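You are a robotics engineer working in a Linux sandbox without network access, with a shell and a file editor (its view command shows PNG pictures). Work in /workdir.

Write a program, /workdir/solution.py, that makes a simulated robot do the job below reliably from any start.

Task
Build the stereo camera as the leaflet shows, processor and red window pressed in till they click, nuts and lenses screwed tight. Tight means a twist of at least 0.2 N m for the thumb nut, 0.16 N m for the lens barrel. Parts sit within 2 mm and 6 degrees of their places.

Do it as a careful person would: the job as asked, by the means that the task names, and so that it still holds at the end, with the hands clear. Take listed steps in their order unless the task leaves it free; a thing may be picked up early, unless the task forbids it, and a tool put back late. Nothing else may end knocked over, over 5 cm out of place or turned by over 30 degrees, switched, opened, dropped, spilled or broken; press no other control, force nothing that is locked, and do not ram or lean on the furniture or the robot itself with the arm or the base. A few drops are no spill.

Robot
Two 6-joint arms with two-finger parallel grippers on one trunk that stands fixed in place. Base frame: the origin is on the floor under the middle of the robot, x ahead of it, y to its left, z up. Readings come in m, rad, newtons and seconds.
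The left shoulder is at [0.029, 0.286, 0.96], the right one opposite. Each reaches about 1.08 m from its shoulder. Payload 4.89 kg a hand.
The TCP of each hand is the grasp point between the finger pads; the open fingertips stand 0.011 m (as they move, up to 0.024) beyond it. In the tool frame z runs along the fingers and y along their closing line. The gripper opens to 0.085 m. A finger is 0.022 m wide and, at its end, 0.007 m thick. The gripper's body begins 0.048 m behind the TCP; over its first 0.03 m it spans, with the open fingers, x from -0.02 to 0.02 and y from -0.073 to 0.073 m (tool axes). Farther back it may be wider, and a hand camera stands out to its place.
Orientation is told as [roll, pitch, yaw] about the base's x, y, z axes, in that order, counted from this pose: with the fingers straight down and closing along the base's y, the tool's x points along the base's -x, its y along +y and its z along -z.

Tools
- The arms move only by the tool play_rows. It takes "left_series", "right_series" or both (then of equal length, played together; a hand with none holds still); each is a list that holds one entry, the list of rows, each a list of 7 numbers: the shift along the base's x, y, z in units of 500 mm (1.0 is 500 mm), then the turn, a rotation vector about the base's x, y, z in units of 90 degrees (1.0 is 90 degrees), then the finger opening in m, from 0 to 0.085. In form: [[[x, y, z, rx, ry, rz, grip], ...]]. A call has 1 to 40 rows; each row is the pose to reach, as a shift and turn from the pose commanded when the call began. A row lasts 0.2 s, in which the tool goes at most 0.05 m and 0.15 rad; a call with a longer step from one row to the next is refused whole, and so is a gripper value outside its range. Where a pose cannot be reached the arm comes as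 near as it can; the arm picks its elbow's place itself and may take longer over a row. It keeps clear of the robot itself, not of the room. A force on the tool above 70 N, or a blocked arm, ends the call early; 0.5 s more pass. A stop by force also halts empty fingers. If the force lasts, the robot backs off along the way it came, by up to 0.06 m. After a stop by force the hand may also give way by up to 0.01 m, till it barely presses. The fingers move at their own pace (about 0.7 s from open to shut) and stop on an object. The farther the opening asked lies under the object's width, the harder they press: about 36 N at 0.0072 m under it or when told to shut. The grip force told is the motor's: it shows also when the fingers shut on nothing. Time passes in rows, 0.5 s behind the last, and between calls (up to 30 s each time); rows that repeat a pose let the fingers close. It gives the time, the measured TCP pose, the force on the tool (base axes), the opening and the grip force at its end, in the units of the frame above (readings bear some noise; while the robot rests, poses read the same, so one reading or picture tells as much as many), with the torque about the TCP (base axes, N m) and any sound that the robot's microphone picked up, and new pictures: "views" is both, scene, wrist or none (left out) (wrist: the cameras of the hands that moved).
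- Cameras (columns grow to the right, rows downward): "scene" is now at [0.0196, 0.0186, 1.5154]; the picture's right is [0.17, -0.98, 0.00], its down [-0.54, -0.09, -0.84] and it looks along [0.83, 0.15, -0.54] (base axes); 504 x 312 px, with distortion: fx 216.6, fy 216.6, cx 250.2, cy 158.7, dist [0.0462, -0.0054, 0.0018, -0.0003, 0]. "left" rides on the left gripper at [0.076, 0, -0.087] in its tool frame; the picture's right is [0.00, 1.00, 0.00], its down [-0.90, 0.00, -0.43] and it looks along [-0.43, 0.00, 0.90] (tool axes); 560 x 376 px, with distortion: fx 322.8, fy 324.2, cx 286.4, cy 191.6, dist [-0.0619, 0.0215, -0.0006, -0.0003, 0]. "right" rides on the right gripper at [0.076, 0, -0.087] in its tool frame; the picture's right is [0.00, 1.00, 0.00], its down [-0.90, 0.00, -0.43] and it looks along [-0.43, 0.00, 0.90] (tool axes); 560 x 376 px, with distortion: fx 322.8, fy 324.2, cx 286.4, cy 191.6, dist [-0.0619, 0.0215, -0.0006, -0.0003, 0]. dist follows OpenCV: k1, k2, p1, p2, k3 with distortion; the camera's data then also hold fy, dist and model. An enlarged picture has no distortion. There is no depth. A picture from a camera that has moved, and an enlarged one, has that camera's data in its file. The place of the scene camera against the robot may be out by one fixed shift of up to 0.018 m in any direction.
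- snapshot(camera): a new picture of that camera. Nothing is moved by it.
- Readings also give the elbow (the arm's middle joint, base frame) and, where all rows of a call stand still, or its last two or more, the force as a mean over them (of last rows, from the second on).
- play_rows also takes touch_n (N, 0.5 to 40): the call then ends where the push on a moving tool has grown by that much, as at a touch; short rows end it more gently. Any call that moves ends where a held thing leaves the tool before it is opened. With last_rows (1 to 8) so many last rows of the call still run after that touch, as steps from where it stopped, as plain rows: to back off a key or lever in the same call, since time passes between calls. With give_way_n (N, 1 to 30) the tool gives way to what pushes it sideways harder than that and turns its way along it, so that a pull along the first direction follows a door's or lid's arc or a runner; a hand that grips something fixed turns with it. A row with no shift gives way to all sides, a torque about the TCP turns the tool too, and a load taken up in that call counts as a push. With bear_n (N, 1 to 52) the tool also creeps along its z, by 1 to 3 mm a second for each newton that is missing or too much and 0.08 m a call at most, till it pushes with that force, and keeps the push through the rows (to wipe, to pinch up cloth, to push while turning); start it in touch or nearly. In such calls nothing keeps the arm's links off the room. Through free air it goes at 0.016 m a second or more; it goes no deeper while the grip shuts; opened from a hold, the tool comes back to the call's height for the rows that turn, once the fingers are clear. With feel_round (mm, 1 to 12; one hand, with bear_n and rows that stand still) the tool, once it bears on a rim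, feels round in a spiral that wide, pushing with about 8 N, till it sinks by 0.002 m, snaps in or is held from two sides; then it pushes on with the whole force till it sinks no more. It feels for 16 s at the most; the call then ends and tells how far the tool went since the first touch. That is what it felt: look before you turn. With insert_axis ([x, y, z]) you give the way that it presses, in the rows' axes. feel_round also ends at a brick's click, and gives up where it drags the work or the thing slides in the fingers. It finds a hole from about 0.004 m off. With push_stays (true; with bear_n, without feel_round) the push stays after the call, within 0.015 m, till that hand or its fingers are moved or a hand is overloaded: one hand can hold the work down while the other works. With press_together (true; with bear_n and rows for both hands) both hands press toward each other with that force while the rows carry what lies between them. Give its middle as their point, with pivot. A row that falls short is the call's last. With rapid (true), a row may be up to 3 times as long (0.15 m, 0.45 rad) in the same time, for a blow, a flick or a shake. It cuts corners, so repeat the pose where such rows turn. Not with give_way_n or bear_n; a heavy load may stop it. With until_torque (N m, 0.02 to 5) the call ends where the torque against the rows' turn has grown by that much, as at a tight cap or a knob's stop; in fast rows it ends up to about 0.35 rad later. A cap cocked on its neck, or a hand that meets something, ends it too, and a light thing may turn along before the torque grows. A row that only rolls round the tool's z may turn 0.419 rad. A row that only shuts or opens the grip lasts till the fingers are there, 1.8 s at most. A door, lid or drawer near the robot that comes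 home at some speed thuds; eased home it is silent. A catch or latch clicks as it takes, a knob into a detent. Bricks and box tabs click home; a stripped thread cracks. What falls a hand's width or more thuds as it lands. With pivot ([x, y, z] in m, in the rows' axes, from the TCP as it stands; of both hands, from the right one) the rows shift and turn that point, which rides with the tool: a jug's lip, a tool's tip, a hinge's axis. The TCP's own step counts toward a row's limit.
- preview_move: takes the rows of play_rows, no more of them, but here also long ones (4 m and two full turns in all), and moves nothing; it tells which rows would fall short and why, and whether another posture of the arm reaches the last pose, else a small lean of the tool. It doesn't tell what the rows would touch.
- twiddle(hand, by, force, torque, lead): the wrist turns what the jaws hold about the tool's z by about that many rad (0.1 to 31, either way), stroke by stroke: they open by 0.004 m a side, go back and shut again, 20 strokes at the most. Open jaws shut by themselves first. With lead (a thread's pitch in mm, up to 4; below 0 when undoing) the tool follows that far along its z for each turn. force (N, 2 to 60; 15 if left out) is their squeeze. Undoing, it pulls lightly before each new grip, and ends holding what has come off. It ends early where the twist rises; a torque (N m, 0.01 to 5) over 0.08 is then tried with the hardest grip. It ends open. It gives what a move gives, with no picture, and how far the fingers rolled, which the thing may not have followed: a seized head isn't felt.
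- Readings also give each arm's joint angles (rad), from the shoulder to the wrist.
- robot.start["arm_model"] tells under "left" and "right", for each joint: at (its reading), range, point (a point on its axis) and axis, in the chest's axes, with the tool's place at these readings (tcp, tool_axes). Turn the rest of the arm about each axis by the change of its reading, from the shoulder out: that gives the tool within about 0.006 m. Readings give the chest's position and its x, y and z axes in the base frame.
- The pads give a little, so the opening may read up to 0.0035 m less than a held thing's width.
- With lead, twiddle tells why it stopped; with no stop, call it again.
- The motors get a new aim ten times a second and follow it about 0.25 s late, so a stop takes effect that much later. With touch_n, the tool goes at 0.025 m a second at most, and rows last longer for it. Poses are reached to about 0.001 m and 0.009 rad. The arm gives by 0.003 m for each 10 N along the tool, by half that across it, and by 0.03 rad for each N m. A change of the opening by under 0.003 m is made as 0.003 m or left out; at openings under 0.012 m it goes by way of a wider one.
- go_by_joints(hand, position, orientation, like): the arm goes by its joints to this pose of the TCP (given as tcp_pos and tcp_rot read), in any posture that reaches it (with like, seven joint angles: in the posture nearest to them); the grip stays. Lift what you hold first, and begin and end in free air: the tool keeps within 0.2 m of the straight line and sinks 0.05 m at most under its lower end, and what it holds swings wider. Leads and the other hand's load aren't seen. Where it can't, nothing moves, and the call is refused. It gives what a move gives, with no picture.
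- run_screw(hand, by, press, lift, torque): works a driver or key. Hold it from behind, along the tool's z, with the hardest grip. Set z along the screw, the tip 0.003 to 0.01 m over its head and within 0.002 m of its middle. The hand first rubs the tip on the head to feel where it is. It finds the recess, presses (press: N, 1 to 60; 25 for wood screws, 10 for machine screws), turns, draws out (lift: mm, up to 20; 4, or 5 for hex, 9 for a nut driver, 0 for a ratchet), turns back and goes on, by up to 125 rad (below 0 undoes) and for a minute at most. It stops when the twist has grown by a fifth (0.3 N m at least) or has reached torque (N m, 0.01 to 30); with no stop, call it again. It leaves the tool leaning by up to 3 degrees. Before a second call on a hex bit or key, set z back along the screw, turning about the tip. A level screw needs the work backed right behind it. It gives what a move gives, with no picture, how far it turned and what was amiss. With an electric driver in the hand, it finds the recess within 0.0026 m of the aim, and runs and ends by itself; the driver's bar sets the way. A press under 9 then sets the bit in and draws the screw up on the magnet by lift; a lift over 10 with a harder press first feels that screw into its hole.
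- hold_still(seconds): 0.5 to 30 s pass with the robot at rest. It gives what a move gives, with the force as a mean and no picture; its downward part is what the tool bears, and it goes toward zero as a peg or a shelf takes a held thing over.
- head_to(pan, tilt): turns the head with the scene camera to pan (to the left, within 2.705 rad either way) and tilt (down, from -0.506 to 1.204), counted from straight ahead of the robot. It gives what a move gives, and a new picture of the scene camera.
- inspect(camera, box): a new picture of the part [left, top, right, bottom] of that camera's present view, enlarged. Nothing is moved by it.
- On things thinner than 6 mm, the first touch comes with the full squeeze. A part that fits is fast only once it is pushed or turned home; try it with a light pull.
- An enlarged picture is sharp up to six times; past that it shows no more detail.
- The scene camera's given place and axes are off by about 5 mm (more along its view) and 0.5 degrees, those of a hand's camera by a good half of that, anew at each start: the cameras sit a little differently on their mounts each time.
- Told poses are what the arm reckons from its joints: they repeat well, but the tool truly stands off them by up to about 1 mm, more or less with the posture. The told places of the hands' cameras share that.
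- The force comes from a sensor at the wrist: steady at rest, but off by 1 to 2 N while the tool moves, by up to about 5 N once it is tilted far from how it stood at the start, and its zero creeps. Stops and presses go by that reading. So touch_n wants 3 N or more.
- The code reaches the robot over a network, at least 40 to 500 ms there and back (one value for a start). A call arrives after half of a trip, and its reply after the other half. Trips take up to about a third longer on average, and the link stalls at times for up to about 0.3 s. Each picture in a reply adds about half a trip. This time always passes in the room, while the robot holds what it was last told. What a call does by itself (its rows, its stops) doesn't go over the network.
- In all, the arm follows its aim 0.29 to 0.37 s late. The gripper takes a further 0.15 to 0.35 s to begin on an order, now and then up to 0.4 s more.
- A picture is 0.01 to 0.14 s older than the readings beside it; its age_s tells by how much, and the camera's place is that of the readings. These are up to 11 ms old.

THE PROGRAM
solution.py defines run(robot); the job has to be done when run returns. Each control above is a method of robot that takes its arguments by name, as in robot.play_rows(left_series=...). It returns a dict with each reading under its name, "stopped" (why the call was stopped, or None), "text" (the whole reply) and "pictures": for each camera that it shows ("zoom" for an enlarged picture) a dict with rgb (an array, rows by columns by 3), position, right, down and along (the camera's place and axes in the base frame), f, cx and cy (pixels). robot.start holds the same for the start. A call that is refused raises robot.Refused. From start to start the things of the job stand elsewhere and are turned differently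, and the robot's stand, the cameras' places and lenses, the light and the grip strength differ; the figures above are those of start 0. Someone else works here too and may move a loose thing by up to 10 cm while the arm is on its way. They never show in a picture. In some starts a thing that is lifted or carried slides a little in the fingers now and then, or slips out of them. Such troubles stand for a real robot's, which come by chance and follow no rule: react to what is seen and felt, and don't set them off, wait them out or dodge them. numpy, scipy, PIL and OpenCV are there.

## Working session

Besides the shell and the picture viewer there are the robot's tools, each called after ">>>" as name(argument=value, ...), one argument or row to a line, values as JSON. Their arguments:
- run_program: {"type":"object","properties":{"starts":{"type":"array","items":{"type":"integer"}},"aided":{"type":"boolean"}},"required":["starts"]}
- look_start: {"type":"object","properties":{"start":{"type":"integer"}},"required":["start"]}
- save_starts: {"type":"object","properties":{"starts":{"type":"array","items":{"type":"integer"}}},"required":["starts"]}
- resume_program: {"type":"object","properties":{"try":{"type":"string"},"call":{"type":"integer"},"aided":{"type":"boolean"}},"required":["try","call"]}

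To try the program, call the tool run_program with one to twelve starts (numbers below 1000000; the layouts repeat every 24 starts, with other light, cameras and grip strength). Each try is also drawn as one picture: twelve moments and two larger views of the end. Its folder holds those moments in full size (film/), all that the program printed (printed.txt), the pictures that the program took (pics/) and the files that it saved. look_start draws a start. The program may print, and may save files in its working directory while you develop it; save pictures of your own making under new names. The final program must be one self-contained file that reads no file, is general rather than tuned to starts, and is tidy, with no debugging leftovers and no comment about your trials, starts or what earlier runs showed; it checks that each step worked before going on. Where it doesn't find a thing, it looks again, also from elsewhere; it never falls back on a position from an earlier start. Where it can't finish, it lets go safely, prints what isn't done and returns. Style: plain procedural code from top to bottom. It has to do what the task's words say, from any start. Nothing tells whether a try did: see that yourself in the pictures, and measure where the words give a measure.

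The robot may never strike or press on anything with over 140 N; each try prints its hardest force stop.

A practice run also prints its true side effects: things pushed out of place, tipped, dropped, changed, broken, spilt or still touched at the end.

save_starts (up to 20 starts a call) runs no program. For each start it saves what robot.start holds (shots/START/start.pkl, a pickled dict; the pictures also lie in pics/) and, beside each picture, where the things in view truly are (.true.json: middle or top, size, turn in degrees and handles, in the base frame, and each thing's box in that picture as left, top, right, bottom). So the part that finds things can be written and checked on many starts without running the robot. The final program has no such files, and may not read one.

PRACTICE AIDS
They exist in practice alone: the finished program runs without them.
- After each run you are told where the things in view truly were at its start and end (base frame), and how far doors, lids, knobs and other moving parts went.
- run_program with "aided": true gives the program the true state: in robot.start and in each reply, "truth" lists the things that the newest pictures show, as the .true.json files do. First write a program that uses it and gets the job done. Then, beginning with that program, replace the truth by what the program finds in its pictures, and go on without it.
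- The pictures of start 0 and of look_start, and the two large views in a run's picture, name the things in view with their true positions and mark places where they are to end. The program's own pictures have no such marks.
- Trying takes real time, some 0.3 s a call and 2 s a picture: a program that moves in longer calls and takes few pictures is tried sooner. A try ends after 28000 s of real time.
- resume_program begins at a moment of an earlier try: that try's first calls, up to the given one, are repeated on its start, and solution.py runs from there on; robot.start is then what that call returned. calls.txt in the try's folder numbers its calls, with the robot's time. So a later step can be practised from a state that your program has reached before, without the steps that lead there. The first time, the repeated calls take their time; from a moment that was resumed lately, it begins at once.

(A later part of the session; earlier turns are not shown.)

View /workdir/pics/m2.png

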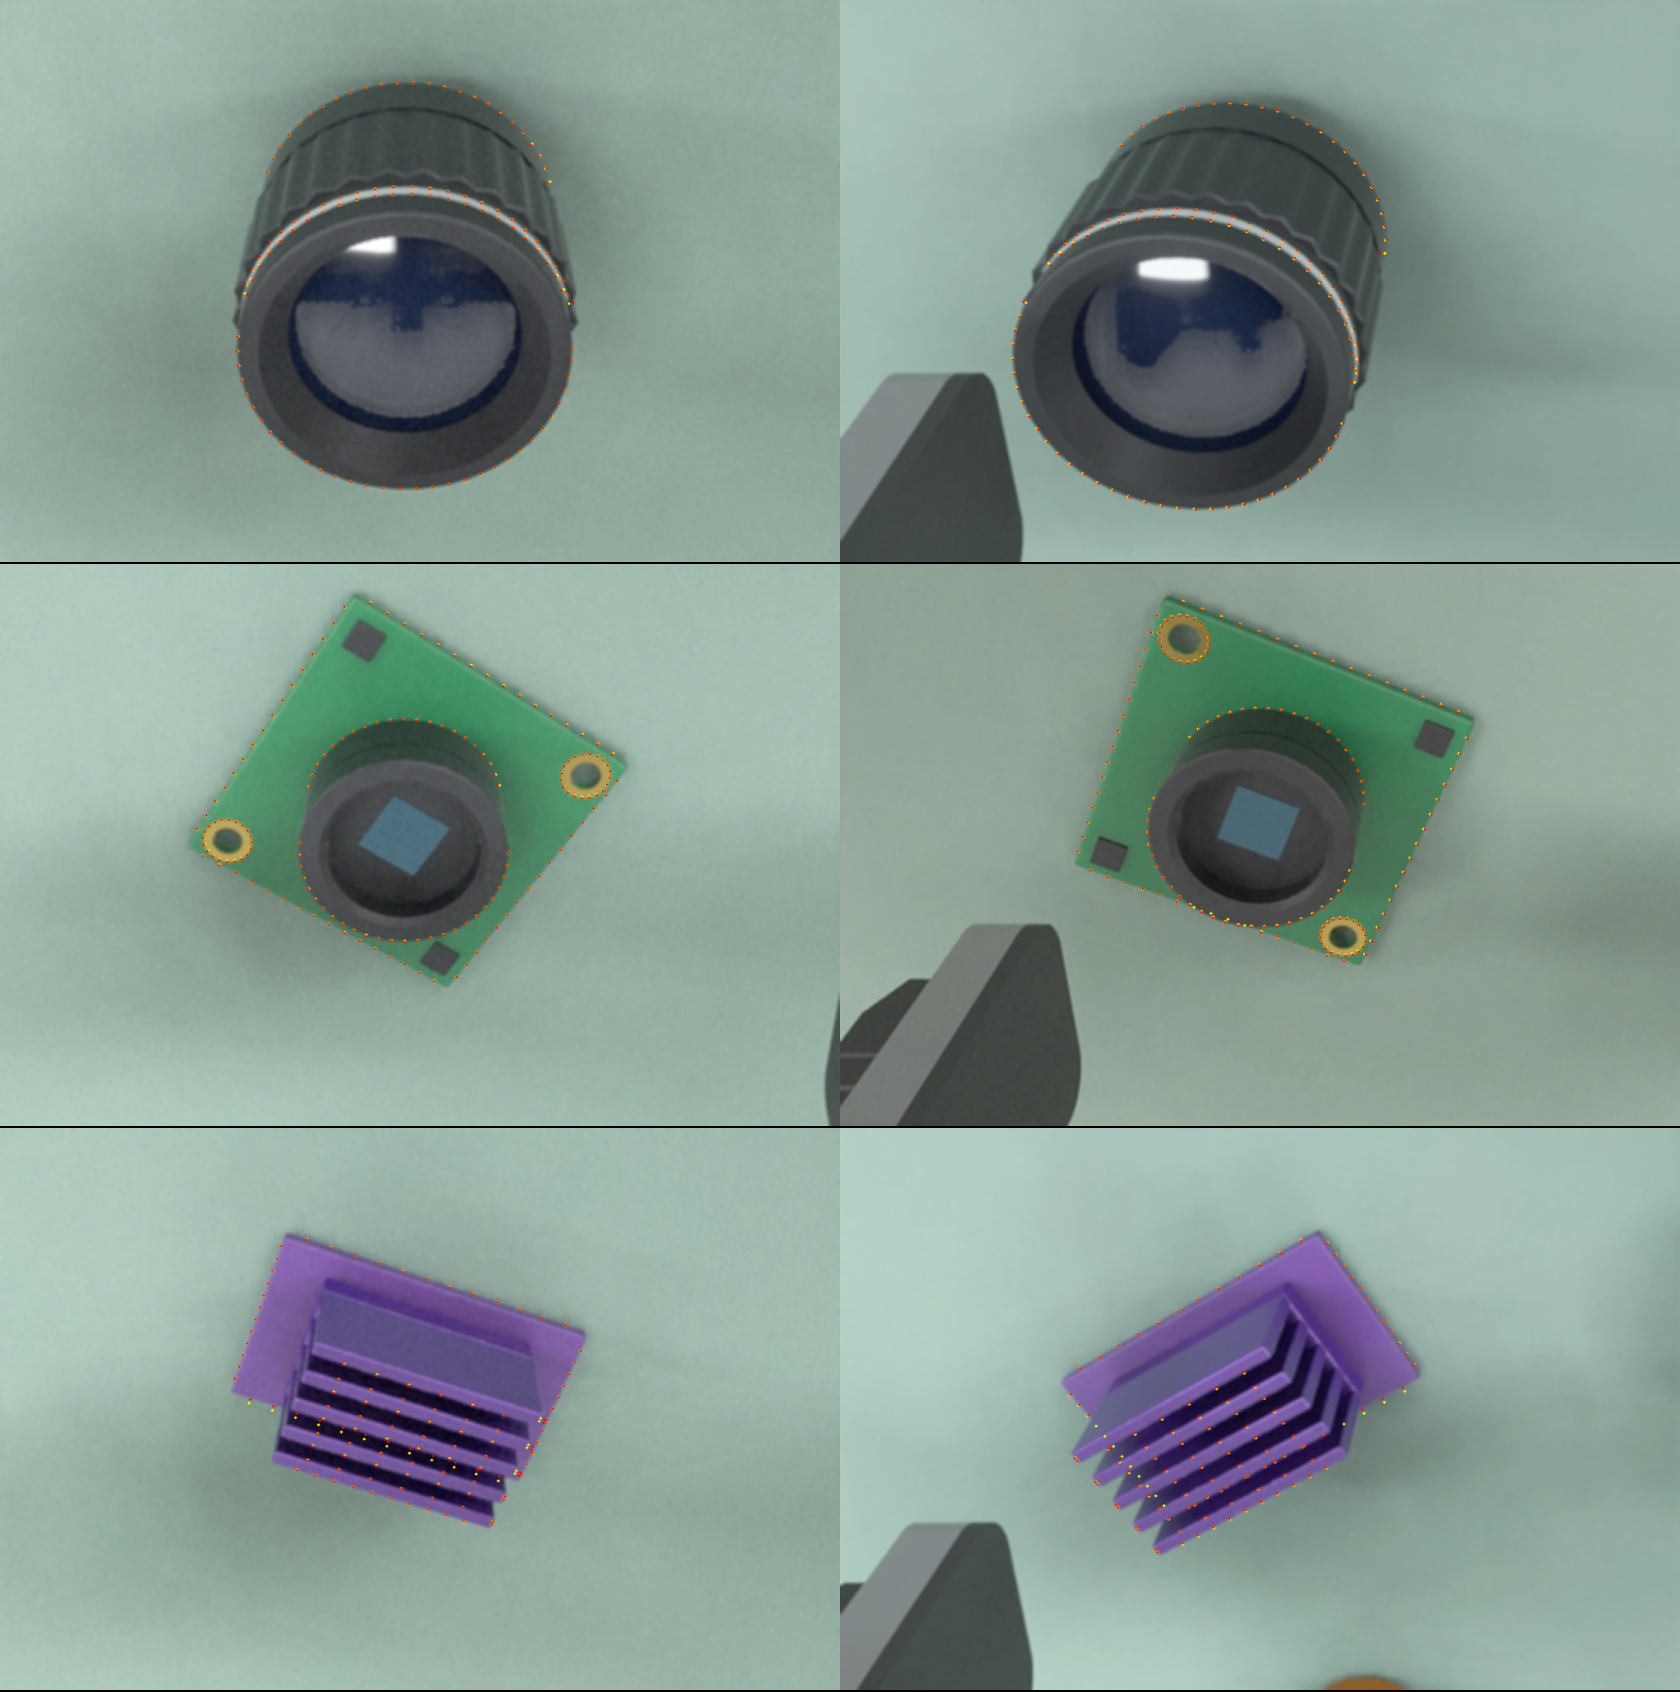

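View /workdir/pics/g_cover.png

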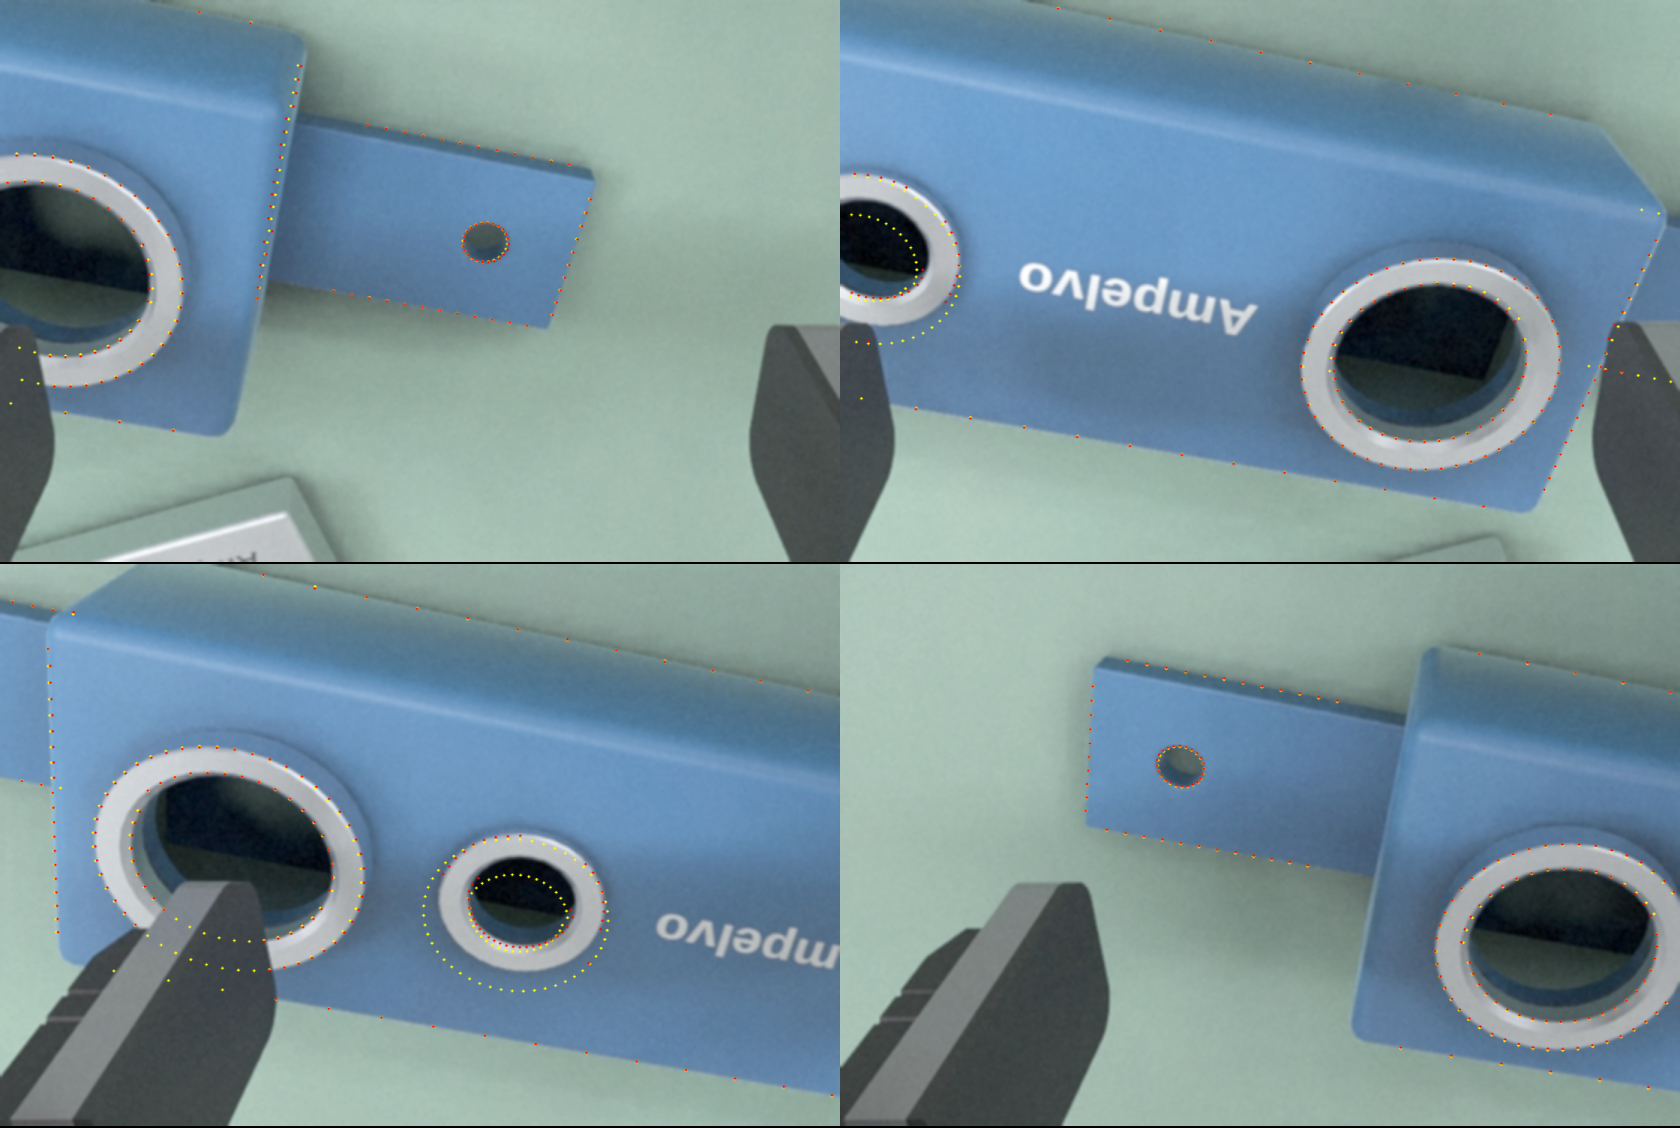

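```bash
cd /workdir && ls -la . dev src runs shots | head -150 && cat dev/core.py && cat dev/lib0.py
```

```text
.:
total 44
drwxr-xr-x  8 agent agent 4096 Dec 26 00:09 .
drwxr-xr-x 22 root  root  4096 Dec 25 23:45 ..
drwxr-xr-x  2 agent agent 4096 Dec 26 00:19 dev
-rw-r--r--  1 agent agent  535 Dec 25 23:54 mos.py
drwxr-xr-x  2 agent agent 4096 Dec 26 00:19 pics
drwxr-xr-x 15 agent agent 4096 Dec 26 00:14 runs
drwxr-xr-x 14 agent agent 4096 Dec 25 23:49 shots
-rw-r--r--  1 agent agent 4238 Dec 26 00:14 solution.py
drwxr-xr-x  2 agent agent 4096 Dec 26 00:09 src
drwxr-xr-x  3 agent agent 4096 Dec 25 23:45 start0

dev:
total 184760
drwxr-xr-x 2 agent agent     4096 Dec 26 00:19 .
drwxr-xr-x 8 agent agent     4096 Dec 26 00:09 ..
-rw-r--r-- 1 agent agent     7826 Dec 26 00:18 core.py
-rw-r--r-- 1 agent agent     1837 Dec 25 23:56 e1.py
-rw-r--r-- 1 agent agent     4205 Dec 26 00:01 e2.py
-rw-r--r-- 1 agent agent     1521 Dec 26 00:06 e3.py
-rw-r--r-- 1 agent agent     2299 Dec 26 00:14 e4.py
-rw-r--r-- 1 agent agent     3446 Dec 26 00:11 g_finger.py
-rw-r--r-- 1 agent agent     5693 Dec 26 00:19 g_fit.py
-rw-r--r-- 1 agent agent     1049 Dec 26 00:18 g_parts.py
-rw-r--r-- 1 agent agent     3425 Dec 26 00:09 g_plate.py
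-rw-r--r-- 1 agent agent     1688 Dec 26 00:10 g_plate2.py
-rw-r--r-- 1 agent agent     1057 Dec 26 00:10 handeye.pkl
-rw-r--r-- 1 agent agent     1939 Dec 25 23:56 lib0.py
-rw-r--r-- 1 agent agent      830 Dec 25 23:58 mont.py
-rw-r--r-- 1 agent agent      786 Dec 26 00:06 ortho.py
-rw-r--r-- 1 agent agent 18909530 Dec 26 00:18 set_barrel.pkl
-rw-r--r-- 1 agent agent 22061085 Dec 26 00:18 set_board.pkl
-rw-r--r-- 1 agent agent 22061085 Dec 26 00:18 set_cell.pkl
-rw-r--r-- 1 agent agent 37818869 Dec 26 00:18 set_cover.pkl
-rw-r--r-- 1 agent agent 12606414 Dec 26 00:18 set_module.pkl
-rw-r--r-- 1 agent agent 22061085 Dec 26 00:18 set_nut.pkl
-rw-r--r-- 1 agent agent 28364195 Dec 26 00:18 set_plate.pkl
-rw-r--r-- 1 agent agent 12606420 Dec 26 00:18 set_projector.pkl
-rw-r--r-- 1 agent agent 12606415 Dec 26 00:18 set_window.pkl

runs:
total 60
drwxr-xr-x 15 agent agent 4096 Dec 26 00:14 .
drwxr-xr-x  8 agent agent 4096 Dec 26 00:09 ..
drwxr-xr-x  3 agent agent 4096 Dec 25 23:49 002_start1
drwxr-xr-x  4 agent agent 4096 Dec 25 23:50 003_start2
drwxr-xr-x  4 agent agent 4096 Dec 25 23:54 004_start2
drwxr-xr-x  4 agent agent 4096 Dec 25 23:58 005_start3
drwxr-xr-x  4 agent agent 4096 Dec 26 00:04 006_start3
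drwxr-xr-x  4 agent agent 4096 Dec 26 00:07 007_start3
drwxr-xr-x  4 agent agent 4096 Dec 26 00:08 007_start5
drwxr-xr-x  4 agent agent 4096 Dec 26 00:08 007_start6
drwxr-xr-x  4 agent agent 4096 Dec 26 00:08 007_start8
drwxr-xr-x  4 agent agent 4096 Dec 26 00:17 008_start0
drwxr-xr-x  4 agent agent 4096 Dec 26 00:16 008_start4
drwxr-xr-x  4 agent agent 4096 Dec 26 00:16 008_start5
drwxr-xr-x  4 agent agent 4096 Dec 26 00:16 008_start6

shots:
total 56
drwxr-xr-x 14 agent agent 4096 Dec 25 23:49 .
drwxr-xr-x  8 agent agent 4096 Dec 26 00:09 ..
drwxr-xr-x  3 agent agent 4096 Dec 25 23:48 0
drwxr-xr-x  3 agent agent 4096 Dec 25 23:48 1
drwxr-xr-x  3 agent agent 4096 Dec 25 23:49 10
drwxr-xr-x  3 agent agent 4096 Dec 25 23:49 11
drwxr-xr-x  3 agent agent 4096 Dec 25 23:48 2
drwxr-xr-x  3 agent agent 4096 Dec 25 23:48 3
drwxr-xr-x  3 agent agent 4096 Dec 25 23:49 4
drwxr-xr-x  3 agent agent 4096 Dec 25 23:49 5
drwxr-xr-x  3 agent agent 4096 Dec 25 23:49 6
drwxr-xr-x  3 agent agent 4096 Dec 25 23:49 7
drwxr-xr-x  3 agent agent 4096 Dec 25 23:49 8
drwxr-xr-x  3 agent agent 4096 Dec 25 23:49 9

src:
total 8
drwxr-xr-x 2 agent agent 4096 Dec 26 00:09 .
drwxr-xr-x 8 agent agent 4096 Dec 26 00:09 ..
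import numpy as np, cv2
from scipy.ndimage import gaussian_filter1d
from scipy.spatial.transform import Rotation
X, Y, Z = np.eye(3)
def frame(shift=(0, 0, 0), turn=(0, 0, 0)):
    T = np.eye(4)
    T[:3, :3] = Rotation.from_rotvec(turn).as_matrix()
    T[:3, 3] = shift
    return T
inv=np.linalg.inv
def carry(T, points):
    return np.asarray(points, float) @ T[:3, :3].T + T[:3, 3]
def twist(T):
    return np.r_[T[:3, 3], Rotation.from_matrix(T[:3, :3]).as_rotvec()]
def make_view(pic):
    img = pic["rgb"].astype(np.float32)
    f, cx, cy = pic["f"], pic["cx"], pic["cy"]
    if "dist" in pic:
        lens = np.array([[f, 0, cx], [0, pic["fy"], cy], [0, 0, 1]])
        ideal = np.array([[f, 0, cx], [0, f, cy], [0, 0, 1]])
        img = cv2.undistort(img, lens, np.array(pic["dist"], float), None, ideal)
    pose = np.eye(4)
    pose[:3, :3] = Rotation.from_matrix(np.column_stack([pic["right"], pic["down"], pic["along"]])).as_matrix()
    pose[:3, 3] = np.array(pic["position"]) * 1000
    return {"img": cv2.GaussianBlur(img, (0, 0), 0.8), "pose": pose, "f": f, "centre": np.array([cx, cy])}
def project(view, points):
    q = carry(inv(view["pose"]), points)
    depth = np.maximum(q[..., 2], 1.0)
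    return view["centre"] + view["f"] * q[..., :2] / depth[..., None], depth
def ring(r, z, tint, at=(0, 0), facing=0, hole=False, n=None):
    n = n or int(np.clip(5 * r, 20, 60))
    a = (np.arange(n) + 0.5) * 2 * np.pi / n
    radial = np.column_stack([np.cos(a), np.sin(a), np.zeros(n)])
    out = -radial if hole else radial
    return np.stack([radial * r + [*at, z], np.cross(Z, radial), out, facing * out, np.tile(tint, (n, 1))], 1)
def line(a, b, out, tint, facing=0, step=1.5, n=None):
    a, b, out = (np.array(v, float) for v in (a, b, out))
    length = np.linalg.norm(b - a)
    n = n or max(2, round(length / step))
    points = a + (b - a) * ((np.arange(n) + 0.5) / n)[:, None]
    return np.stack([points, *(np.tile(v, (n, 1)) for v in ((b - a) / length, out, facing * out, tint))], 1)
def rectangle(sx, sy, z, tint, at=(0, 0), facing=0, step=1.5, trim=1.0, n=None):
    middle = np.array([*at, z], float)
    sides = [(s * X, Y, sx, sy) for s in (1, -1)] + [(s * Y, X, sy, sx) for s in (1, -1)]
    return np.concatenate([line(middle + out * a / 2 - along * (b / 2 - trim), middle + out * a / 2 + along * (b / 2 - trim), out, tint, facing, step, n)
                           for out, along, a, b in sides])
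def sight(edges,T,view):
    eye = carry(inv(T), view["pose"][:3, 3])
    P=edges[:,0]
    at, depth = project(view, carry(T, P))
    along = project(view, carry(T, P + 0.1 * edges[:, 1]))[0] - at
    out = project(view, carry(T, P + 0.1 * edges[:, 2]))[0] - at
    normal = along[:, ::-1] * [1, -1]
    normal /= np.linalg.norm(normal, axis=1, keepdims=True) + 1e-12
    normal *= np.sign(np.sum(normal * out, 1))[:, None]
    ray=eye-P; ray/=np.linalg.norm(ray,axis=1,keepdims=True)
    fac=np.sum(edges[:, 3] * ray, 1)
    ok = (fac > 0.03)|(np.abs(edges[:,3]).sum(1)==0)
    size = view["img"].shape[1::-1]
    ok &= np.all((at > 4) & (at < np.array(size) - 5), 1)
    return ok, at, normal, depth
def match(edges,T,view,reach,floor=3.0):
    ok,at,normal,depth=sight(edges,T,view)
    idx=np.flatnonzero(ok)
    if len(idx)==0: return idx,at[idx],normal[idx],np.zeros(0)
    at,normal,depth=at[idx],normal[idx],depth[idx]
    px=view['f']/np.median(depth)
    n=int(reach*px*2)+5
    steps=np.arange(-n,n+1)*0.5
    xy=(at[:,None]+steps[None,:,None]*normal[:,None]).astype(np.float32)
    prof=cv2.remap(view['img'],xy[...,0],xy[...,1],cv2.INTER_LINEAR,borderMode=cv2.BORDER_REPLICATE)
    val=np.einsum('nsc,nc->ns',prof,edges[idx,4])
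    g=-gaussian_filter1d(val,2.0,axis=1,order=1,mode='nearest')*8
    peak=(g[:,1:-1]>=g[:,:-2])&(g[:,1:-1]>g[:,2:])
    sc=np.where(peak,g[:,1:-1],0)*np.exp(-0.5*(steps[1:-1]/(reach*px*0.8+1))**2)
    k=sc.argmax(1)+1; i=np.arange(len(k))
    a,b,c=g[i,k-1],g[i,k],g[i,k+1]
    off=steps[k]+0.5*0.5*(a-c)/np.minimum(a-2*b+c,-1e-9)
    good=sc.max(1)>floor
    return idx[good],(at+off[:,None]*normal)[good],normal[good],b[good]
def draw(view,edges,T,found=None,gamma=0.7,scale=2):
    im=(255*(np.clip(view['img'],0,255)/255)**gamma).astype(np.uint8)
    im=cv2.resize(im,None,fx=scale,fy=scale,interpolation=cv2.INTER_CUBIC)
    ok,at,normal,depth=sight(edges,T,view)
    for p in at[ok]: cv2.circle(im,tuple(((p+0.5)*scale*16-8).astype(int)),20,(255,255,0),-1,cv2.LINE_AA,4)
    if found is not None:
        for p in found: cv2.circle(im,tuple(((p+0.5)*scale*16-8).astype(int)),16,(255,0,0),-1,cv2.LINE_AA,4)
    return im
DARK=np.array([-1,-1,-1])/3; LIGHT=-DARK
def tip_reach(w): return np.interp(w,[0,20,40,60,72,85],[24.2,24.2,22.6,19.0,15.7,10.95])
def finger_edges(w):
    tip=tip_reach(w); a=w/2; e=[]
    for s in (1,-1):
        e+=[line((10.95,s*(a+1.55),tip-36),(10.95,s*(a+1.55),tip-8),-s*Y,LIGHT,n=18),
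            line((10.95,s*(a+6.58),tip-33),(10.95,s*(a+6.58),tip-13),s*Y,LIGHT,n=12),
            line((-10.95,s*a,tip-36),(-10.95,s*a,tip-8),-s*Y,DARK,n=18),
            line((-4,s*a,tip),(4,s*a,tip),-s*Y,DARK,n=6),
            line((9.5,s*(a+1.5),tip-1.28),(9.5,s*(a+5.8),tip-1.28),Z,DARK,n=10),
            line((10.95,s*(a+2.2),tip-37.4),(10.95,s*(a+5.8),tip-37.4),-Z,LIGHT,n=6)]
    return np.concatenate(e)
def search(edges,views,poses,shifts,grain):
    best=(-1e9,None)
    imgs=[]
    for v in views:
        px=v['f']/project(v,carry(poses[0],edges[:,0].mean(0)))[1]
        imgs.append((cv2.GaussianBlur(v['img'],(0,0),max(0.4*grain*px,0.3)),max(grain*px*0.7,1)))
    for T in poses:
        score=np.zeros(len(shifts))
        for v,(img,d) in zip(views,imgs):
            ok,_,normal,_=sight(edges,T,v)
            if not ok.any(): continue
            at=project(v,carry(T,edges[ok,0])[None]+shifts[:,None])[0]
            side=[cv2.remap(img,(at+s*d*normal[ok]).astype(np.float32),None,cv2.INTER_LINEAR,borderMode=cv2.BORDER_REPLICATE) for s in (-1,1)]
            score+=np.tanh(np.einsum('knc,nc->kn',side[0]-side[1],edges[ok,4])/25).sum(1)
        k=score.argmax()
        if score[k]>best[0]: best=(score[k],frame(shifts[k])@T)
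    return best[1]
def grid(*spans,step=1.0):
    ax=[np.arange(-np.floor(s/step),np.floor(s/step)+1)*step for s in spans]
    return np.stack(np.meshgrid(*ax),-1).reshape(-1,len(spans))
def fit(edges,views,T,sigma,reaches=(1.5,1.0,0.6,0.4),prior=None):
    prior=T if prior is None else prior
    sigma=np.array(sigma,float)
    for reach in reaches:
        ms=[match(edges,T,v,reach) for v in views]
        for _ in range(4):
            J,r=[],[]
            for v,(idx,tg,nr,_) in zip(views,ms):
                P=edges[idx,0]; C=inv(v['pose'])@T; q=carry(C,P)
                r.append(np.sum((v['centre']+v['f']*q[:,:2]/q[:,2:]-tg)*nr,1)*q[:,2]/v['f'])
                g=np.column_stack([nr,-np.sum(nr*q[:,:2],1)/q[:,2]])@C[:3,:3]
                J.append(np.hstack([g,np.cross(P,g)]))
            J,r=np.concatenate(J),np.concatenate(r)
            w=1/(1+(r/(reach/4))**2)**2/0.15**2
            step=np.linalg.solve(J.T@(J*w[:,None])+np.diag(sigma**-2),-J.T@(w*r)-twist(inv(prior)@T)/sigma**2)
            T=T@frame(step[:3],step[3:])
    n=sum(sight(edges,T,v)[0].sum() for v in views)
    return T,np.sum(np.abs(r)<0.2)/max(n,1),np.median(np.abs(r)) if len(r) else 9
def toolT(l):
    T=np.eye(4); T[:3,:3]=l['pose'][1]; T[:3,3]=l['pose'][0]*1000; return T
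def calibrate(ls):
    vs=[]
    for l in ls:
        v=make_view(l['zoom']); v['pose']=inv(toolT(l))@v['pose']; vs.append(v)
    for v in vs: v['pose']=vs[0]['pose']
    E=finger_edges(ls[0]['open']*1000)
    sh=grid(8,8,16,step=1.0)@vs[0]['pose'][:3,:3].T
    T=search(E[::2],vs,[np.eye(4)],sh,1.0)
    T,q,m=fit(E,vs,T,[10,10,10,.01,.01,.01],(1.5,1,0.6,0.4,0.3))
    return inv(T)@vs[0]['pose'],q,m,twist(T)
import numpy as np, pickle, cv2, time
from scipy.spatial.transform import Rotation as Rot
R0=np.diag([-1.,1.,-1.])
S={}
def note(r):
    S['r']=r if 'left_tcp_pos' in r else S['r']
    if 'truth' in r: S['truth']=r['truth']
    return r
def pose(h):
    r=S['r']
    return np.array(r[h+'_tcp_pos'],float), Rot.from_euler('xyz',r[h+'_tcp_rot']).as_matrix()@R0
def down(yaw,pitch=0.):
    return Rot.from_euler('z',yaw).as_matrix()@Rot.from_euler('y',pitch).as_matrix()@R0
def move(h,p=None,R=None,grip=None,step=0.045,hold=1,rv=None,**kw):
    p0,Ra=pose(h)
    if grip is not None: S[h+'g']=grip
    g=S.setdefault(h+'g',0.085)
    d=np.zeros(3) if p is None else np.array(p)-p0
    if rv is None: rv=np.zeros(3) if R is None else Rot.from_matrix(R@Ra.T).as_rotvec()
    rv=np.array(rv,float)
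    n=max(1,int(np.ceil(max(np.linalg.norm(d)/step,np.linalg.norm(rv)/0.14))))
    n=min(n,40-hold)
    rows=[list(d*min(i,n)/n/0.5)+list(rv*min(i,n)/n/(np.pi/2))+[g] for i in range(1,n+1+hold)]
    return note(S['robot'].play_rows(**{h+'_series':[rows]},**kw))
def proj(pic,P):
    q=np.array(P)-np.array(pic['position'])
    z=q@np.array(pic['along'])
    x=q@np.array(pic['right'])/z; y=q@np.array(pic['down'])/z
    if 'dist' in pic:
        k1,k2,p1,p2,k3=pic['dist']; r2=x*x+y*y; s=1+k1*r2+k2*r2*r2
        x,y=x*s+2*p1*x*y+p2*(r2+2*x*x),y*s+p1*(r2+2*y*y)+2*p2*x*y
    return np.array([pic['cx']+pic['f']*x,pic['cy']+pic.get('fy',pic['f'])*y]),z
def zoom(h,pic,P,rad):
    uv,z=proj(pic,P)
    hh=max(rad*pic['f']/z,31); ww=hh*560/376
    b=[int(uv[0]-ww),int(uv[1]-hh),int(uv[0]+ww),int(uv[1]+hh)]
    b=[max(b[0],0),max(b[1],0),min(b[2],560),min(b[3],376)]
    return S['robot'].inspect(camera=h,box=b)['pictures']['zoom']
def brief(r,h):
    return 't %.1f pos %s rot %s F %s T %s open %s gf %s stopped %s'%(r['t'],r[h+'_tcp_pos'],r[h+'_tcp_rot'],r[h+'_wrist_force'],r[h+'_ft_torque'],r[h+'_opening'],r[h+'_finger_force'],r['stopped'])
```

```bash
cd /workdir && cat dev/g_fit.py && cat dev/e4.py && cat dev/mont.py && cat dev/g_parts.py | head -80
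```

```text
import sys; sys.path.insert(0,'dev')
from core import *; from mont import mont
import pickle,time
from scipy.optimize import least_squares
np.set_printoptions(suppress=True,linewidth=200,precision=2)
RED=np.array([1.,-1,0]); GOLD=np.array([0.7,0.3,-1]); GREEN=np.array([-1.,1.5,-0.7]); PURPLE=np.array([0.4,-1.1,0.6]); BLUE=np.array([-1.,-0.2,1.1]); GREY=np.array([1.2,-1.4,0.5])
REDCH=np.array([1.,0,0]); GREENCH=np.array([0,1.,0])
M={}
M['cell']=(dict(r=9.,zt=13.2,rb=9.,zb=0.8,ri=6.8),lambda g:[ring(g['r'],g['zt'],RED,facing=-1,n=40),ring(g['rb'],g['zb'],RED,facing=1,n=40),ring(g['ri'],13.4,RED,hole=True,n=40)])
M['projector']=(dict(r=7.,zt=23,rb=7.,zb=1.,ri=4.),lambda g:[ring(g['r'],g['zt'],GOLD,facing=-1,n=40),ring(g['rb'],g['zb'],GOLD,facing=1,n=40),ring(g['ri'],24.1,GOLD,hole=True,n=40)])
M['window']=(dict(r=11.,zt=14.5,rb=11.,zb=4.,ri=7.),lambda g:[ring(g['r'],g['zt'],RED,facing=-1,n=40),ring(g['rb'],g['zb'],RED,facing=1,n=40),ring(g['ri'],16.1,RED,hole=True,n=40)])
M['nut']=(dict(r=12.6,zt=14.5,ri=3.3,rn=12.8,zn=14.4),lambda g:[ring(g['r'],g['zt'],GREY,facing=-1,n=60),ring(g['rn'],g['zn'],GREY,facing=1,n=60),ring(g['ri'],15,LIGHT,hole=True,facing=-1,n=30),ring(g['ri'],14.6,LIGHT,hole=True,facing=1,n=30)])
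M['barrel']=(dict(r=15.5,rb=16.,zb=6.,rw=15.6,z1=29.3,z2=30.5),lambda g:[ring(g['r'],32.7,DARK,facing=-1,n=60),ring(g['rb'],g['zb'],DARK,facing=1,n=60),ring(g['rw'],g['z1'],LIGHT,facing=1,n=60),ring(g['rw'],g['z2'],DARK,facing=1,n=60)])
M['board']=(dict(a=38.,b=38.,t=1.6,ab=38.,r=12.5,zt=14.,rb=12.5,hx=16.,hr=3.,chip=15.5,cs=4.),lambda g:[rectangle(g['a'],g['b'],1.6,GREEN,facing=-1,n=16),rectangle(g['ab'],g['ab'],0,GREEN,facing=1,n=16),
    ring(g['r'],g['zt'],-GREENCH,facing=-1,n=48),ring(g['rb'],1.6,-GREENCH,facing=1,n=48),ring(g['hr'],1.65,RED,(g['hx'],g['hx']),n=20),ring(g['hr'],1.65,RED,(-g['hx'],-g['hx']),n=20)])
def proc(g):
    e=[rectangle(g['a'],g['b'],1.6,PURPLE,facing=-1,n=12),rectangle(g['a'],g['b'],0,PURPLE,facing=1,n=12)]
    for k in range(-2,3):
        for s in (1,-1):
            e.append(line((k*g['p']+s*g['w'],-11,g['h']),(k*g['p']+s*g['w'],11,g['h']),s*X,REDCH,n=6) if abs(k+s)<3 else line((k*g['p']+s*g['w'],-11,g['h']),(k*g['p']+s*g['w'],11,g['h']),s*X,PURPLE,facing=-1,n=10))
            e.append(line((k*g['p']-0.4,s*g['l'],g['h']),(k*g['p']+0.4,s*g['l'],g['h']),s*Y,PURPLE,facing=-1,n=2))
    return e
M['module']=(dict(a=22.,b=38.,p=3.6,w=0.8,h=18.6,l=13.),proc)
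def cover(g):
    e=[]
    for x,r,ri in ((g['x1'],g['R'],g['Ri']),(-g['x1'],g['R'],g['Ri']),(g['x2'],g['r'],g['ri'])):
        e+=[ring(r,35,REDCH,(x,0),n=50),ring(ri,g['zi'],REDCH,(x,0),hole=True,facing=1,n=40),ring(ri+g['ch'],35,REDCH,(x,0),hole=True,facing=-1,n=40)]
    e+=[rectangle(g['L'],g['W'],g['H'],BLUE,facing=-1,n=20,trim=4),rectangle(g['Lb'],g['Wb'],0,BLUE,facing=1,n=20,trim=4)]
    for s in (1,-1):
        e+=[ring(g['hr'],g['eh'],np.array([0,0,1.]),(s*g['hx'],0),hole=True,n=24)]
        for z,fa in ((g['eh'],-1),(0,1)):
            e+=[line((s*g['eL'],-12,z),(s*g['eL'],12,z),s*X,BLUE,fa,n=10)]+[line((s*90,t*g['eW'],z),(s*125,t*g['eW'],z),t*Y,BLUE,fa,n=12) for t in (1,-1)]
    return e
M['cover']=(dict(x1=55.,x2=18.,R=16.5,Ri=12.5,r=11.,ri=7.3,zi=34.,ch=0.8,L=160.,W=53.,H=30.,Lb=161.,Wb=54.,hr=3.4,hx=113.,eh=4.,eL=127.,eW=14.),cover)
def plate(g):
    e=[rectangle(g['L'],g['W'],g['z'],GREY,n=60,trim=3),ring(g['sr'],g['sz'],LIGHT,(g['sx'],0),n=20),ring(g['sr'],g['sz'],LIGHT,(-g['sx'],0),n=20)]
    for s in (1,-1): e+=[rectangle(30.27,30.27,11.1,np.array([-0.3,-0.9,1.0]),(s*55,0),-1,n=10,trim=3),rectangle(30.27,30.27,10,DARK,(s*55,0),1,n=10,trim=3)]
    return e
for name in sys.argv[1:]:
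    G0,fn=M[name]; keys=list(G0); gv=np.array([G0[k] for k in keys]); model=lambda p:np.concatenate(fn(dict(zip(keys,p))))
    sets=pickle.load(open(f'dev/set_{name}.pkl','rb'))
    for s in sets:
        for v in s['views']: v['img']=v['img'].astype(np.float32)
    if name=='cover':
        s2=[]
        for i in range(0,12,4): s2.append(dict(sets[i],views=sum([s['views'] for s in sets[i:i+4]],[])))
        sets=s2
    E=model(gv); good=[]
    for s in sets:
        poses=[s['T']]+([s['T']@frame(turn=Z*np.pi/2)] if name=='board' else [])
        s['T0']=s['T']
        s['T']=search(E,s['views'][:1] if name!='cover' else s['views'][::5],poses,grid(3,3,0),1.0)
        s['T'],q,m=fit(E,s['views'],s['T'],[3,3,2,.005,.005,.03],(1.5,1,.7))
        print(name,s['st'],s['h'],round(q,2),round(m,3),twist(inv(s['T0'])@s['T']))
        if q>0.25: good.append(s)
    sets=good
    for reach in (1.2,0.8,0.6,0.4,0.3):
        E=model(gv)
        for s in sets: s['ms']=[match(E,s['T'],v,reach) for v in s['views']]
        def fun(p):
            E=model(p); out=[]
            for s,x in zip(sets,p[len(keys):].reshape(-1,6)):
                T=s['T']@frame(x[:3],x[3:]/1000)
                for v,(idx,tg,nr,_) in zip(s['views'],s['ms']):
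                    at,d=project(v,carry(T,E[idx,0])); out.append(np.sum((at-tg)*nr,1)*d/v['f'])
                out.append(np.r_[T[2,:2]*20,x*0.001])
            return np.concatenate(out+[(p[:len(keys)]-gv)*0.01])
        r=least_squares(fun,np.r_[gv,np.zeros(6*len(sets))],loss='soft_l1',f_scale=reach/8,max_nfev=6)
        gv=r.x[:len(keys)]
        for s,x in zip(sets,r.x[len(keys):].reshape(-1,6)): s['T']=s['T']@frame(x[:3],x[3:]/1000)
    print(name,np.median(abs(r.fun)).round(3),dict(zip(keys,gv.round(2).tolist())),'z0',np.array([s['T'][2,3] for s in sets]),flush=True)
    E=model(gv)
    picks=[(s,i) for s,i in zip(sets[:2],(0,1))] if name!='cover' else [(sets[0],i) for i in (0,5,11,16)]
    mont([draw(s['views'][i],E,s['T'],s['ms'][i][1]) for s,i in picks],2,'g_'+name,size=(840,564))
def run(robot):
    S['robot']=robot; note(robot.start)
    truth=robot.start['truth']
    log=[]
    def rec(name,h,z,t=None):
        log.append(dict(name=name,hand=h,zoom=z,pose=pose(h),open=S['r'][h+'_opening'],truth=t))
    for h,sg in (('left',1),('right',-1)):
        o='left' if h=='right' else 'right'
        move(o,[0.5,-sg*0.45,1.0],down(0))
        r=move(h,[0.68,sg*0.3,0.95],down(0),views='wrist'); pic=r['pictures'][h]
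        p,R=pose(h)
        for s in (1,-1): rec('finger',h,zoom(h,pic,p+R@[0,s*0.046,-0.008],0.024))
        if h=='left':
            for k in range(12):
                r=note(robot.play_rows(left_series=[[[0.0003/0.5,0,0,0,0,0,0.085]]*2])); print('x+0.3',brief(r,h))
            for k in range(8):
                r=note(robot.play_rows(left_series=[[[0,0.0003/0.5,0,0,0,0,0.085]]*2])); print('y+0.3',brief(r,h))
            for k in range(8):
                r=note(robot.play_rows(left_series=[[[0,0,-0.003/0.5,0,0,0,0.085]]*2])); print('z-3',brief(r,h))
        done=set()
        for t in truth:
            P=np.array(t['centre']); nm=t['name']
            if nm in done or nm=='leaflet' or np.hypot(P[0]-0.06,P[1]-sg*0.42)>0.9: continue
            if (P[1]>0.0)!=(h=='left') and nm not in('front cover','back plate'): continue
            done.add(nm)
            spots=[P]
            u=np.array([np.cos(np.radians(t['yaw'])),np.sin(np.radians(t['yaw'])),0])
            if nm=='front cover': spots=[P+u*d for d in (-0.1,-0.03,0.035,0.1)]
            if nm=='back plate': spots=[P+u*d for d in (-0.1,0.1)]
            for Q in spots:
                if np.hypot(Q[0]-0.06,Q[1]-sg*0.42)>0.915: continue
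                move(h,[Q[0],Q[1],0.84],down(0))
                for d in ((0,0,0),(0,0.03,0),(0,-0.03,0),(0.0,0,0.04),(-0.02,0,0.01)):
                    r=move(h,np.array([Q[0],Q[1],0.795])+d,down(0),hold=2,views='wrist' if not d[0]+d[1]+d[2] else None) if not any(d) else move(h,np.array([Q[0],Q[1],0.795])+d,down(0),hold=2)
                    if not any(d): pic0=r['pictures'][h]; p0=pose(h)[0]
                    pic=dict(pic0,position=pic0['position']+pose(h)[0]-p0)
                    rec(nm,h,zoom(h,pic,Q,min(max(t['size'])*0.75+0.004,0.04)),t)
                move(h,[Q[0],Q[1],0.84],down(0))
    pickle.dump(log,open('log.pkl','wb'))
import numpy as np, cv2
def mont(ims,cols,name,labels=None,size=None,rgb=True):
    size=size or (560,376)
    rows=(len(ims)+cols-1)//cols
    out=np.zeros((rows*size[1],cols*size[0],3),np.uint8)
    for i,im in enumerate(ims):
        im=np.ascontiguousarray(im)
        if im.ndim==2: im=np.dstack([im]*3)
        im=im.astype(np.uint8)
        s=min(size[0]/im.shape[1],size[1]/im.shape[0])
        im=cv2.resize(im,(int(im.shape[1]*s),int(im.shape[0]*s)),interpolation=cv2.INTER_AREA if s<1 else cv2.INTER_CUBIC)
        if rgb: im=np.ascontiguousarray(im[:,:,::-1])
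        if labels: cv2.putText(im,str(labels[i]),(4,14),cv2.FONT_HERSHEY_SIMPLEX,0.45,(0,255,255),1,cv2.LINE_AA)
        y,x=(i//cols)*size[1],(i%cols)*size[0]
        out[y:y+im.shape[0],x:x+im.shape[1]]=im
    cv2.imwrite('/workdir/pics/'+name+'.png',out)
import sys; sys.path.insert(0,'dev')
from core import *; from mont import mont
import pickle,time
from scipy.optimize import least_squares
np.set_printoptions(suppress=True,linewidth=200,precision=2)
sets={}
for st in (0,5,6,4):
    L=pickle.load(open(f'runs/008_start{st}/log.pkl','rb'))
    for h in ('left','right'):
        t0=time.time()
        M,q,m,tw=calibrate([l for l in L if l['name']=='finger' and l['hand']==h]); print(st,h,q,m,tw*[1,1,1,1000,1000,1000],time.time()-t0)
        ls=[l for l in L if l['name']!='finger' and l['hand']==h]
        for i in range(0,len(ls),5):
            t=ls[i]['truth']; vs=[]
            for l in ls[i:i+5]:
                v=make_view(l['zoom']); v['pose']=toolT(l)@M; v['img']=v['img'].round().astype(np.uint8); vs.append(v)
            sets.setdefault(t['name'],[]).append(dict(st=st,h=h,views=vs,T=frame([t['centre'][0]*1000,t['centre'][1]*1000,740],Z*np.radians(t['yaw']))))
for k,s in sets.items(): pickle.dump(s,open('dev/set_%s.pkl'%k.split()[-1],'wb')); print(k,[(x['st'],x['h']) for x in s])
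```

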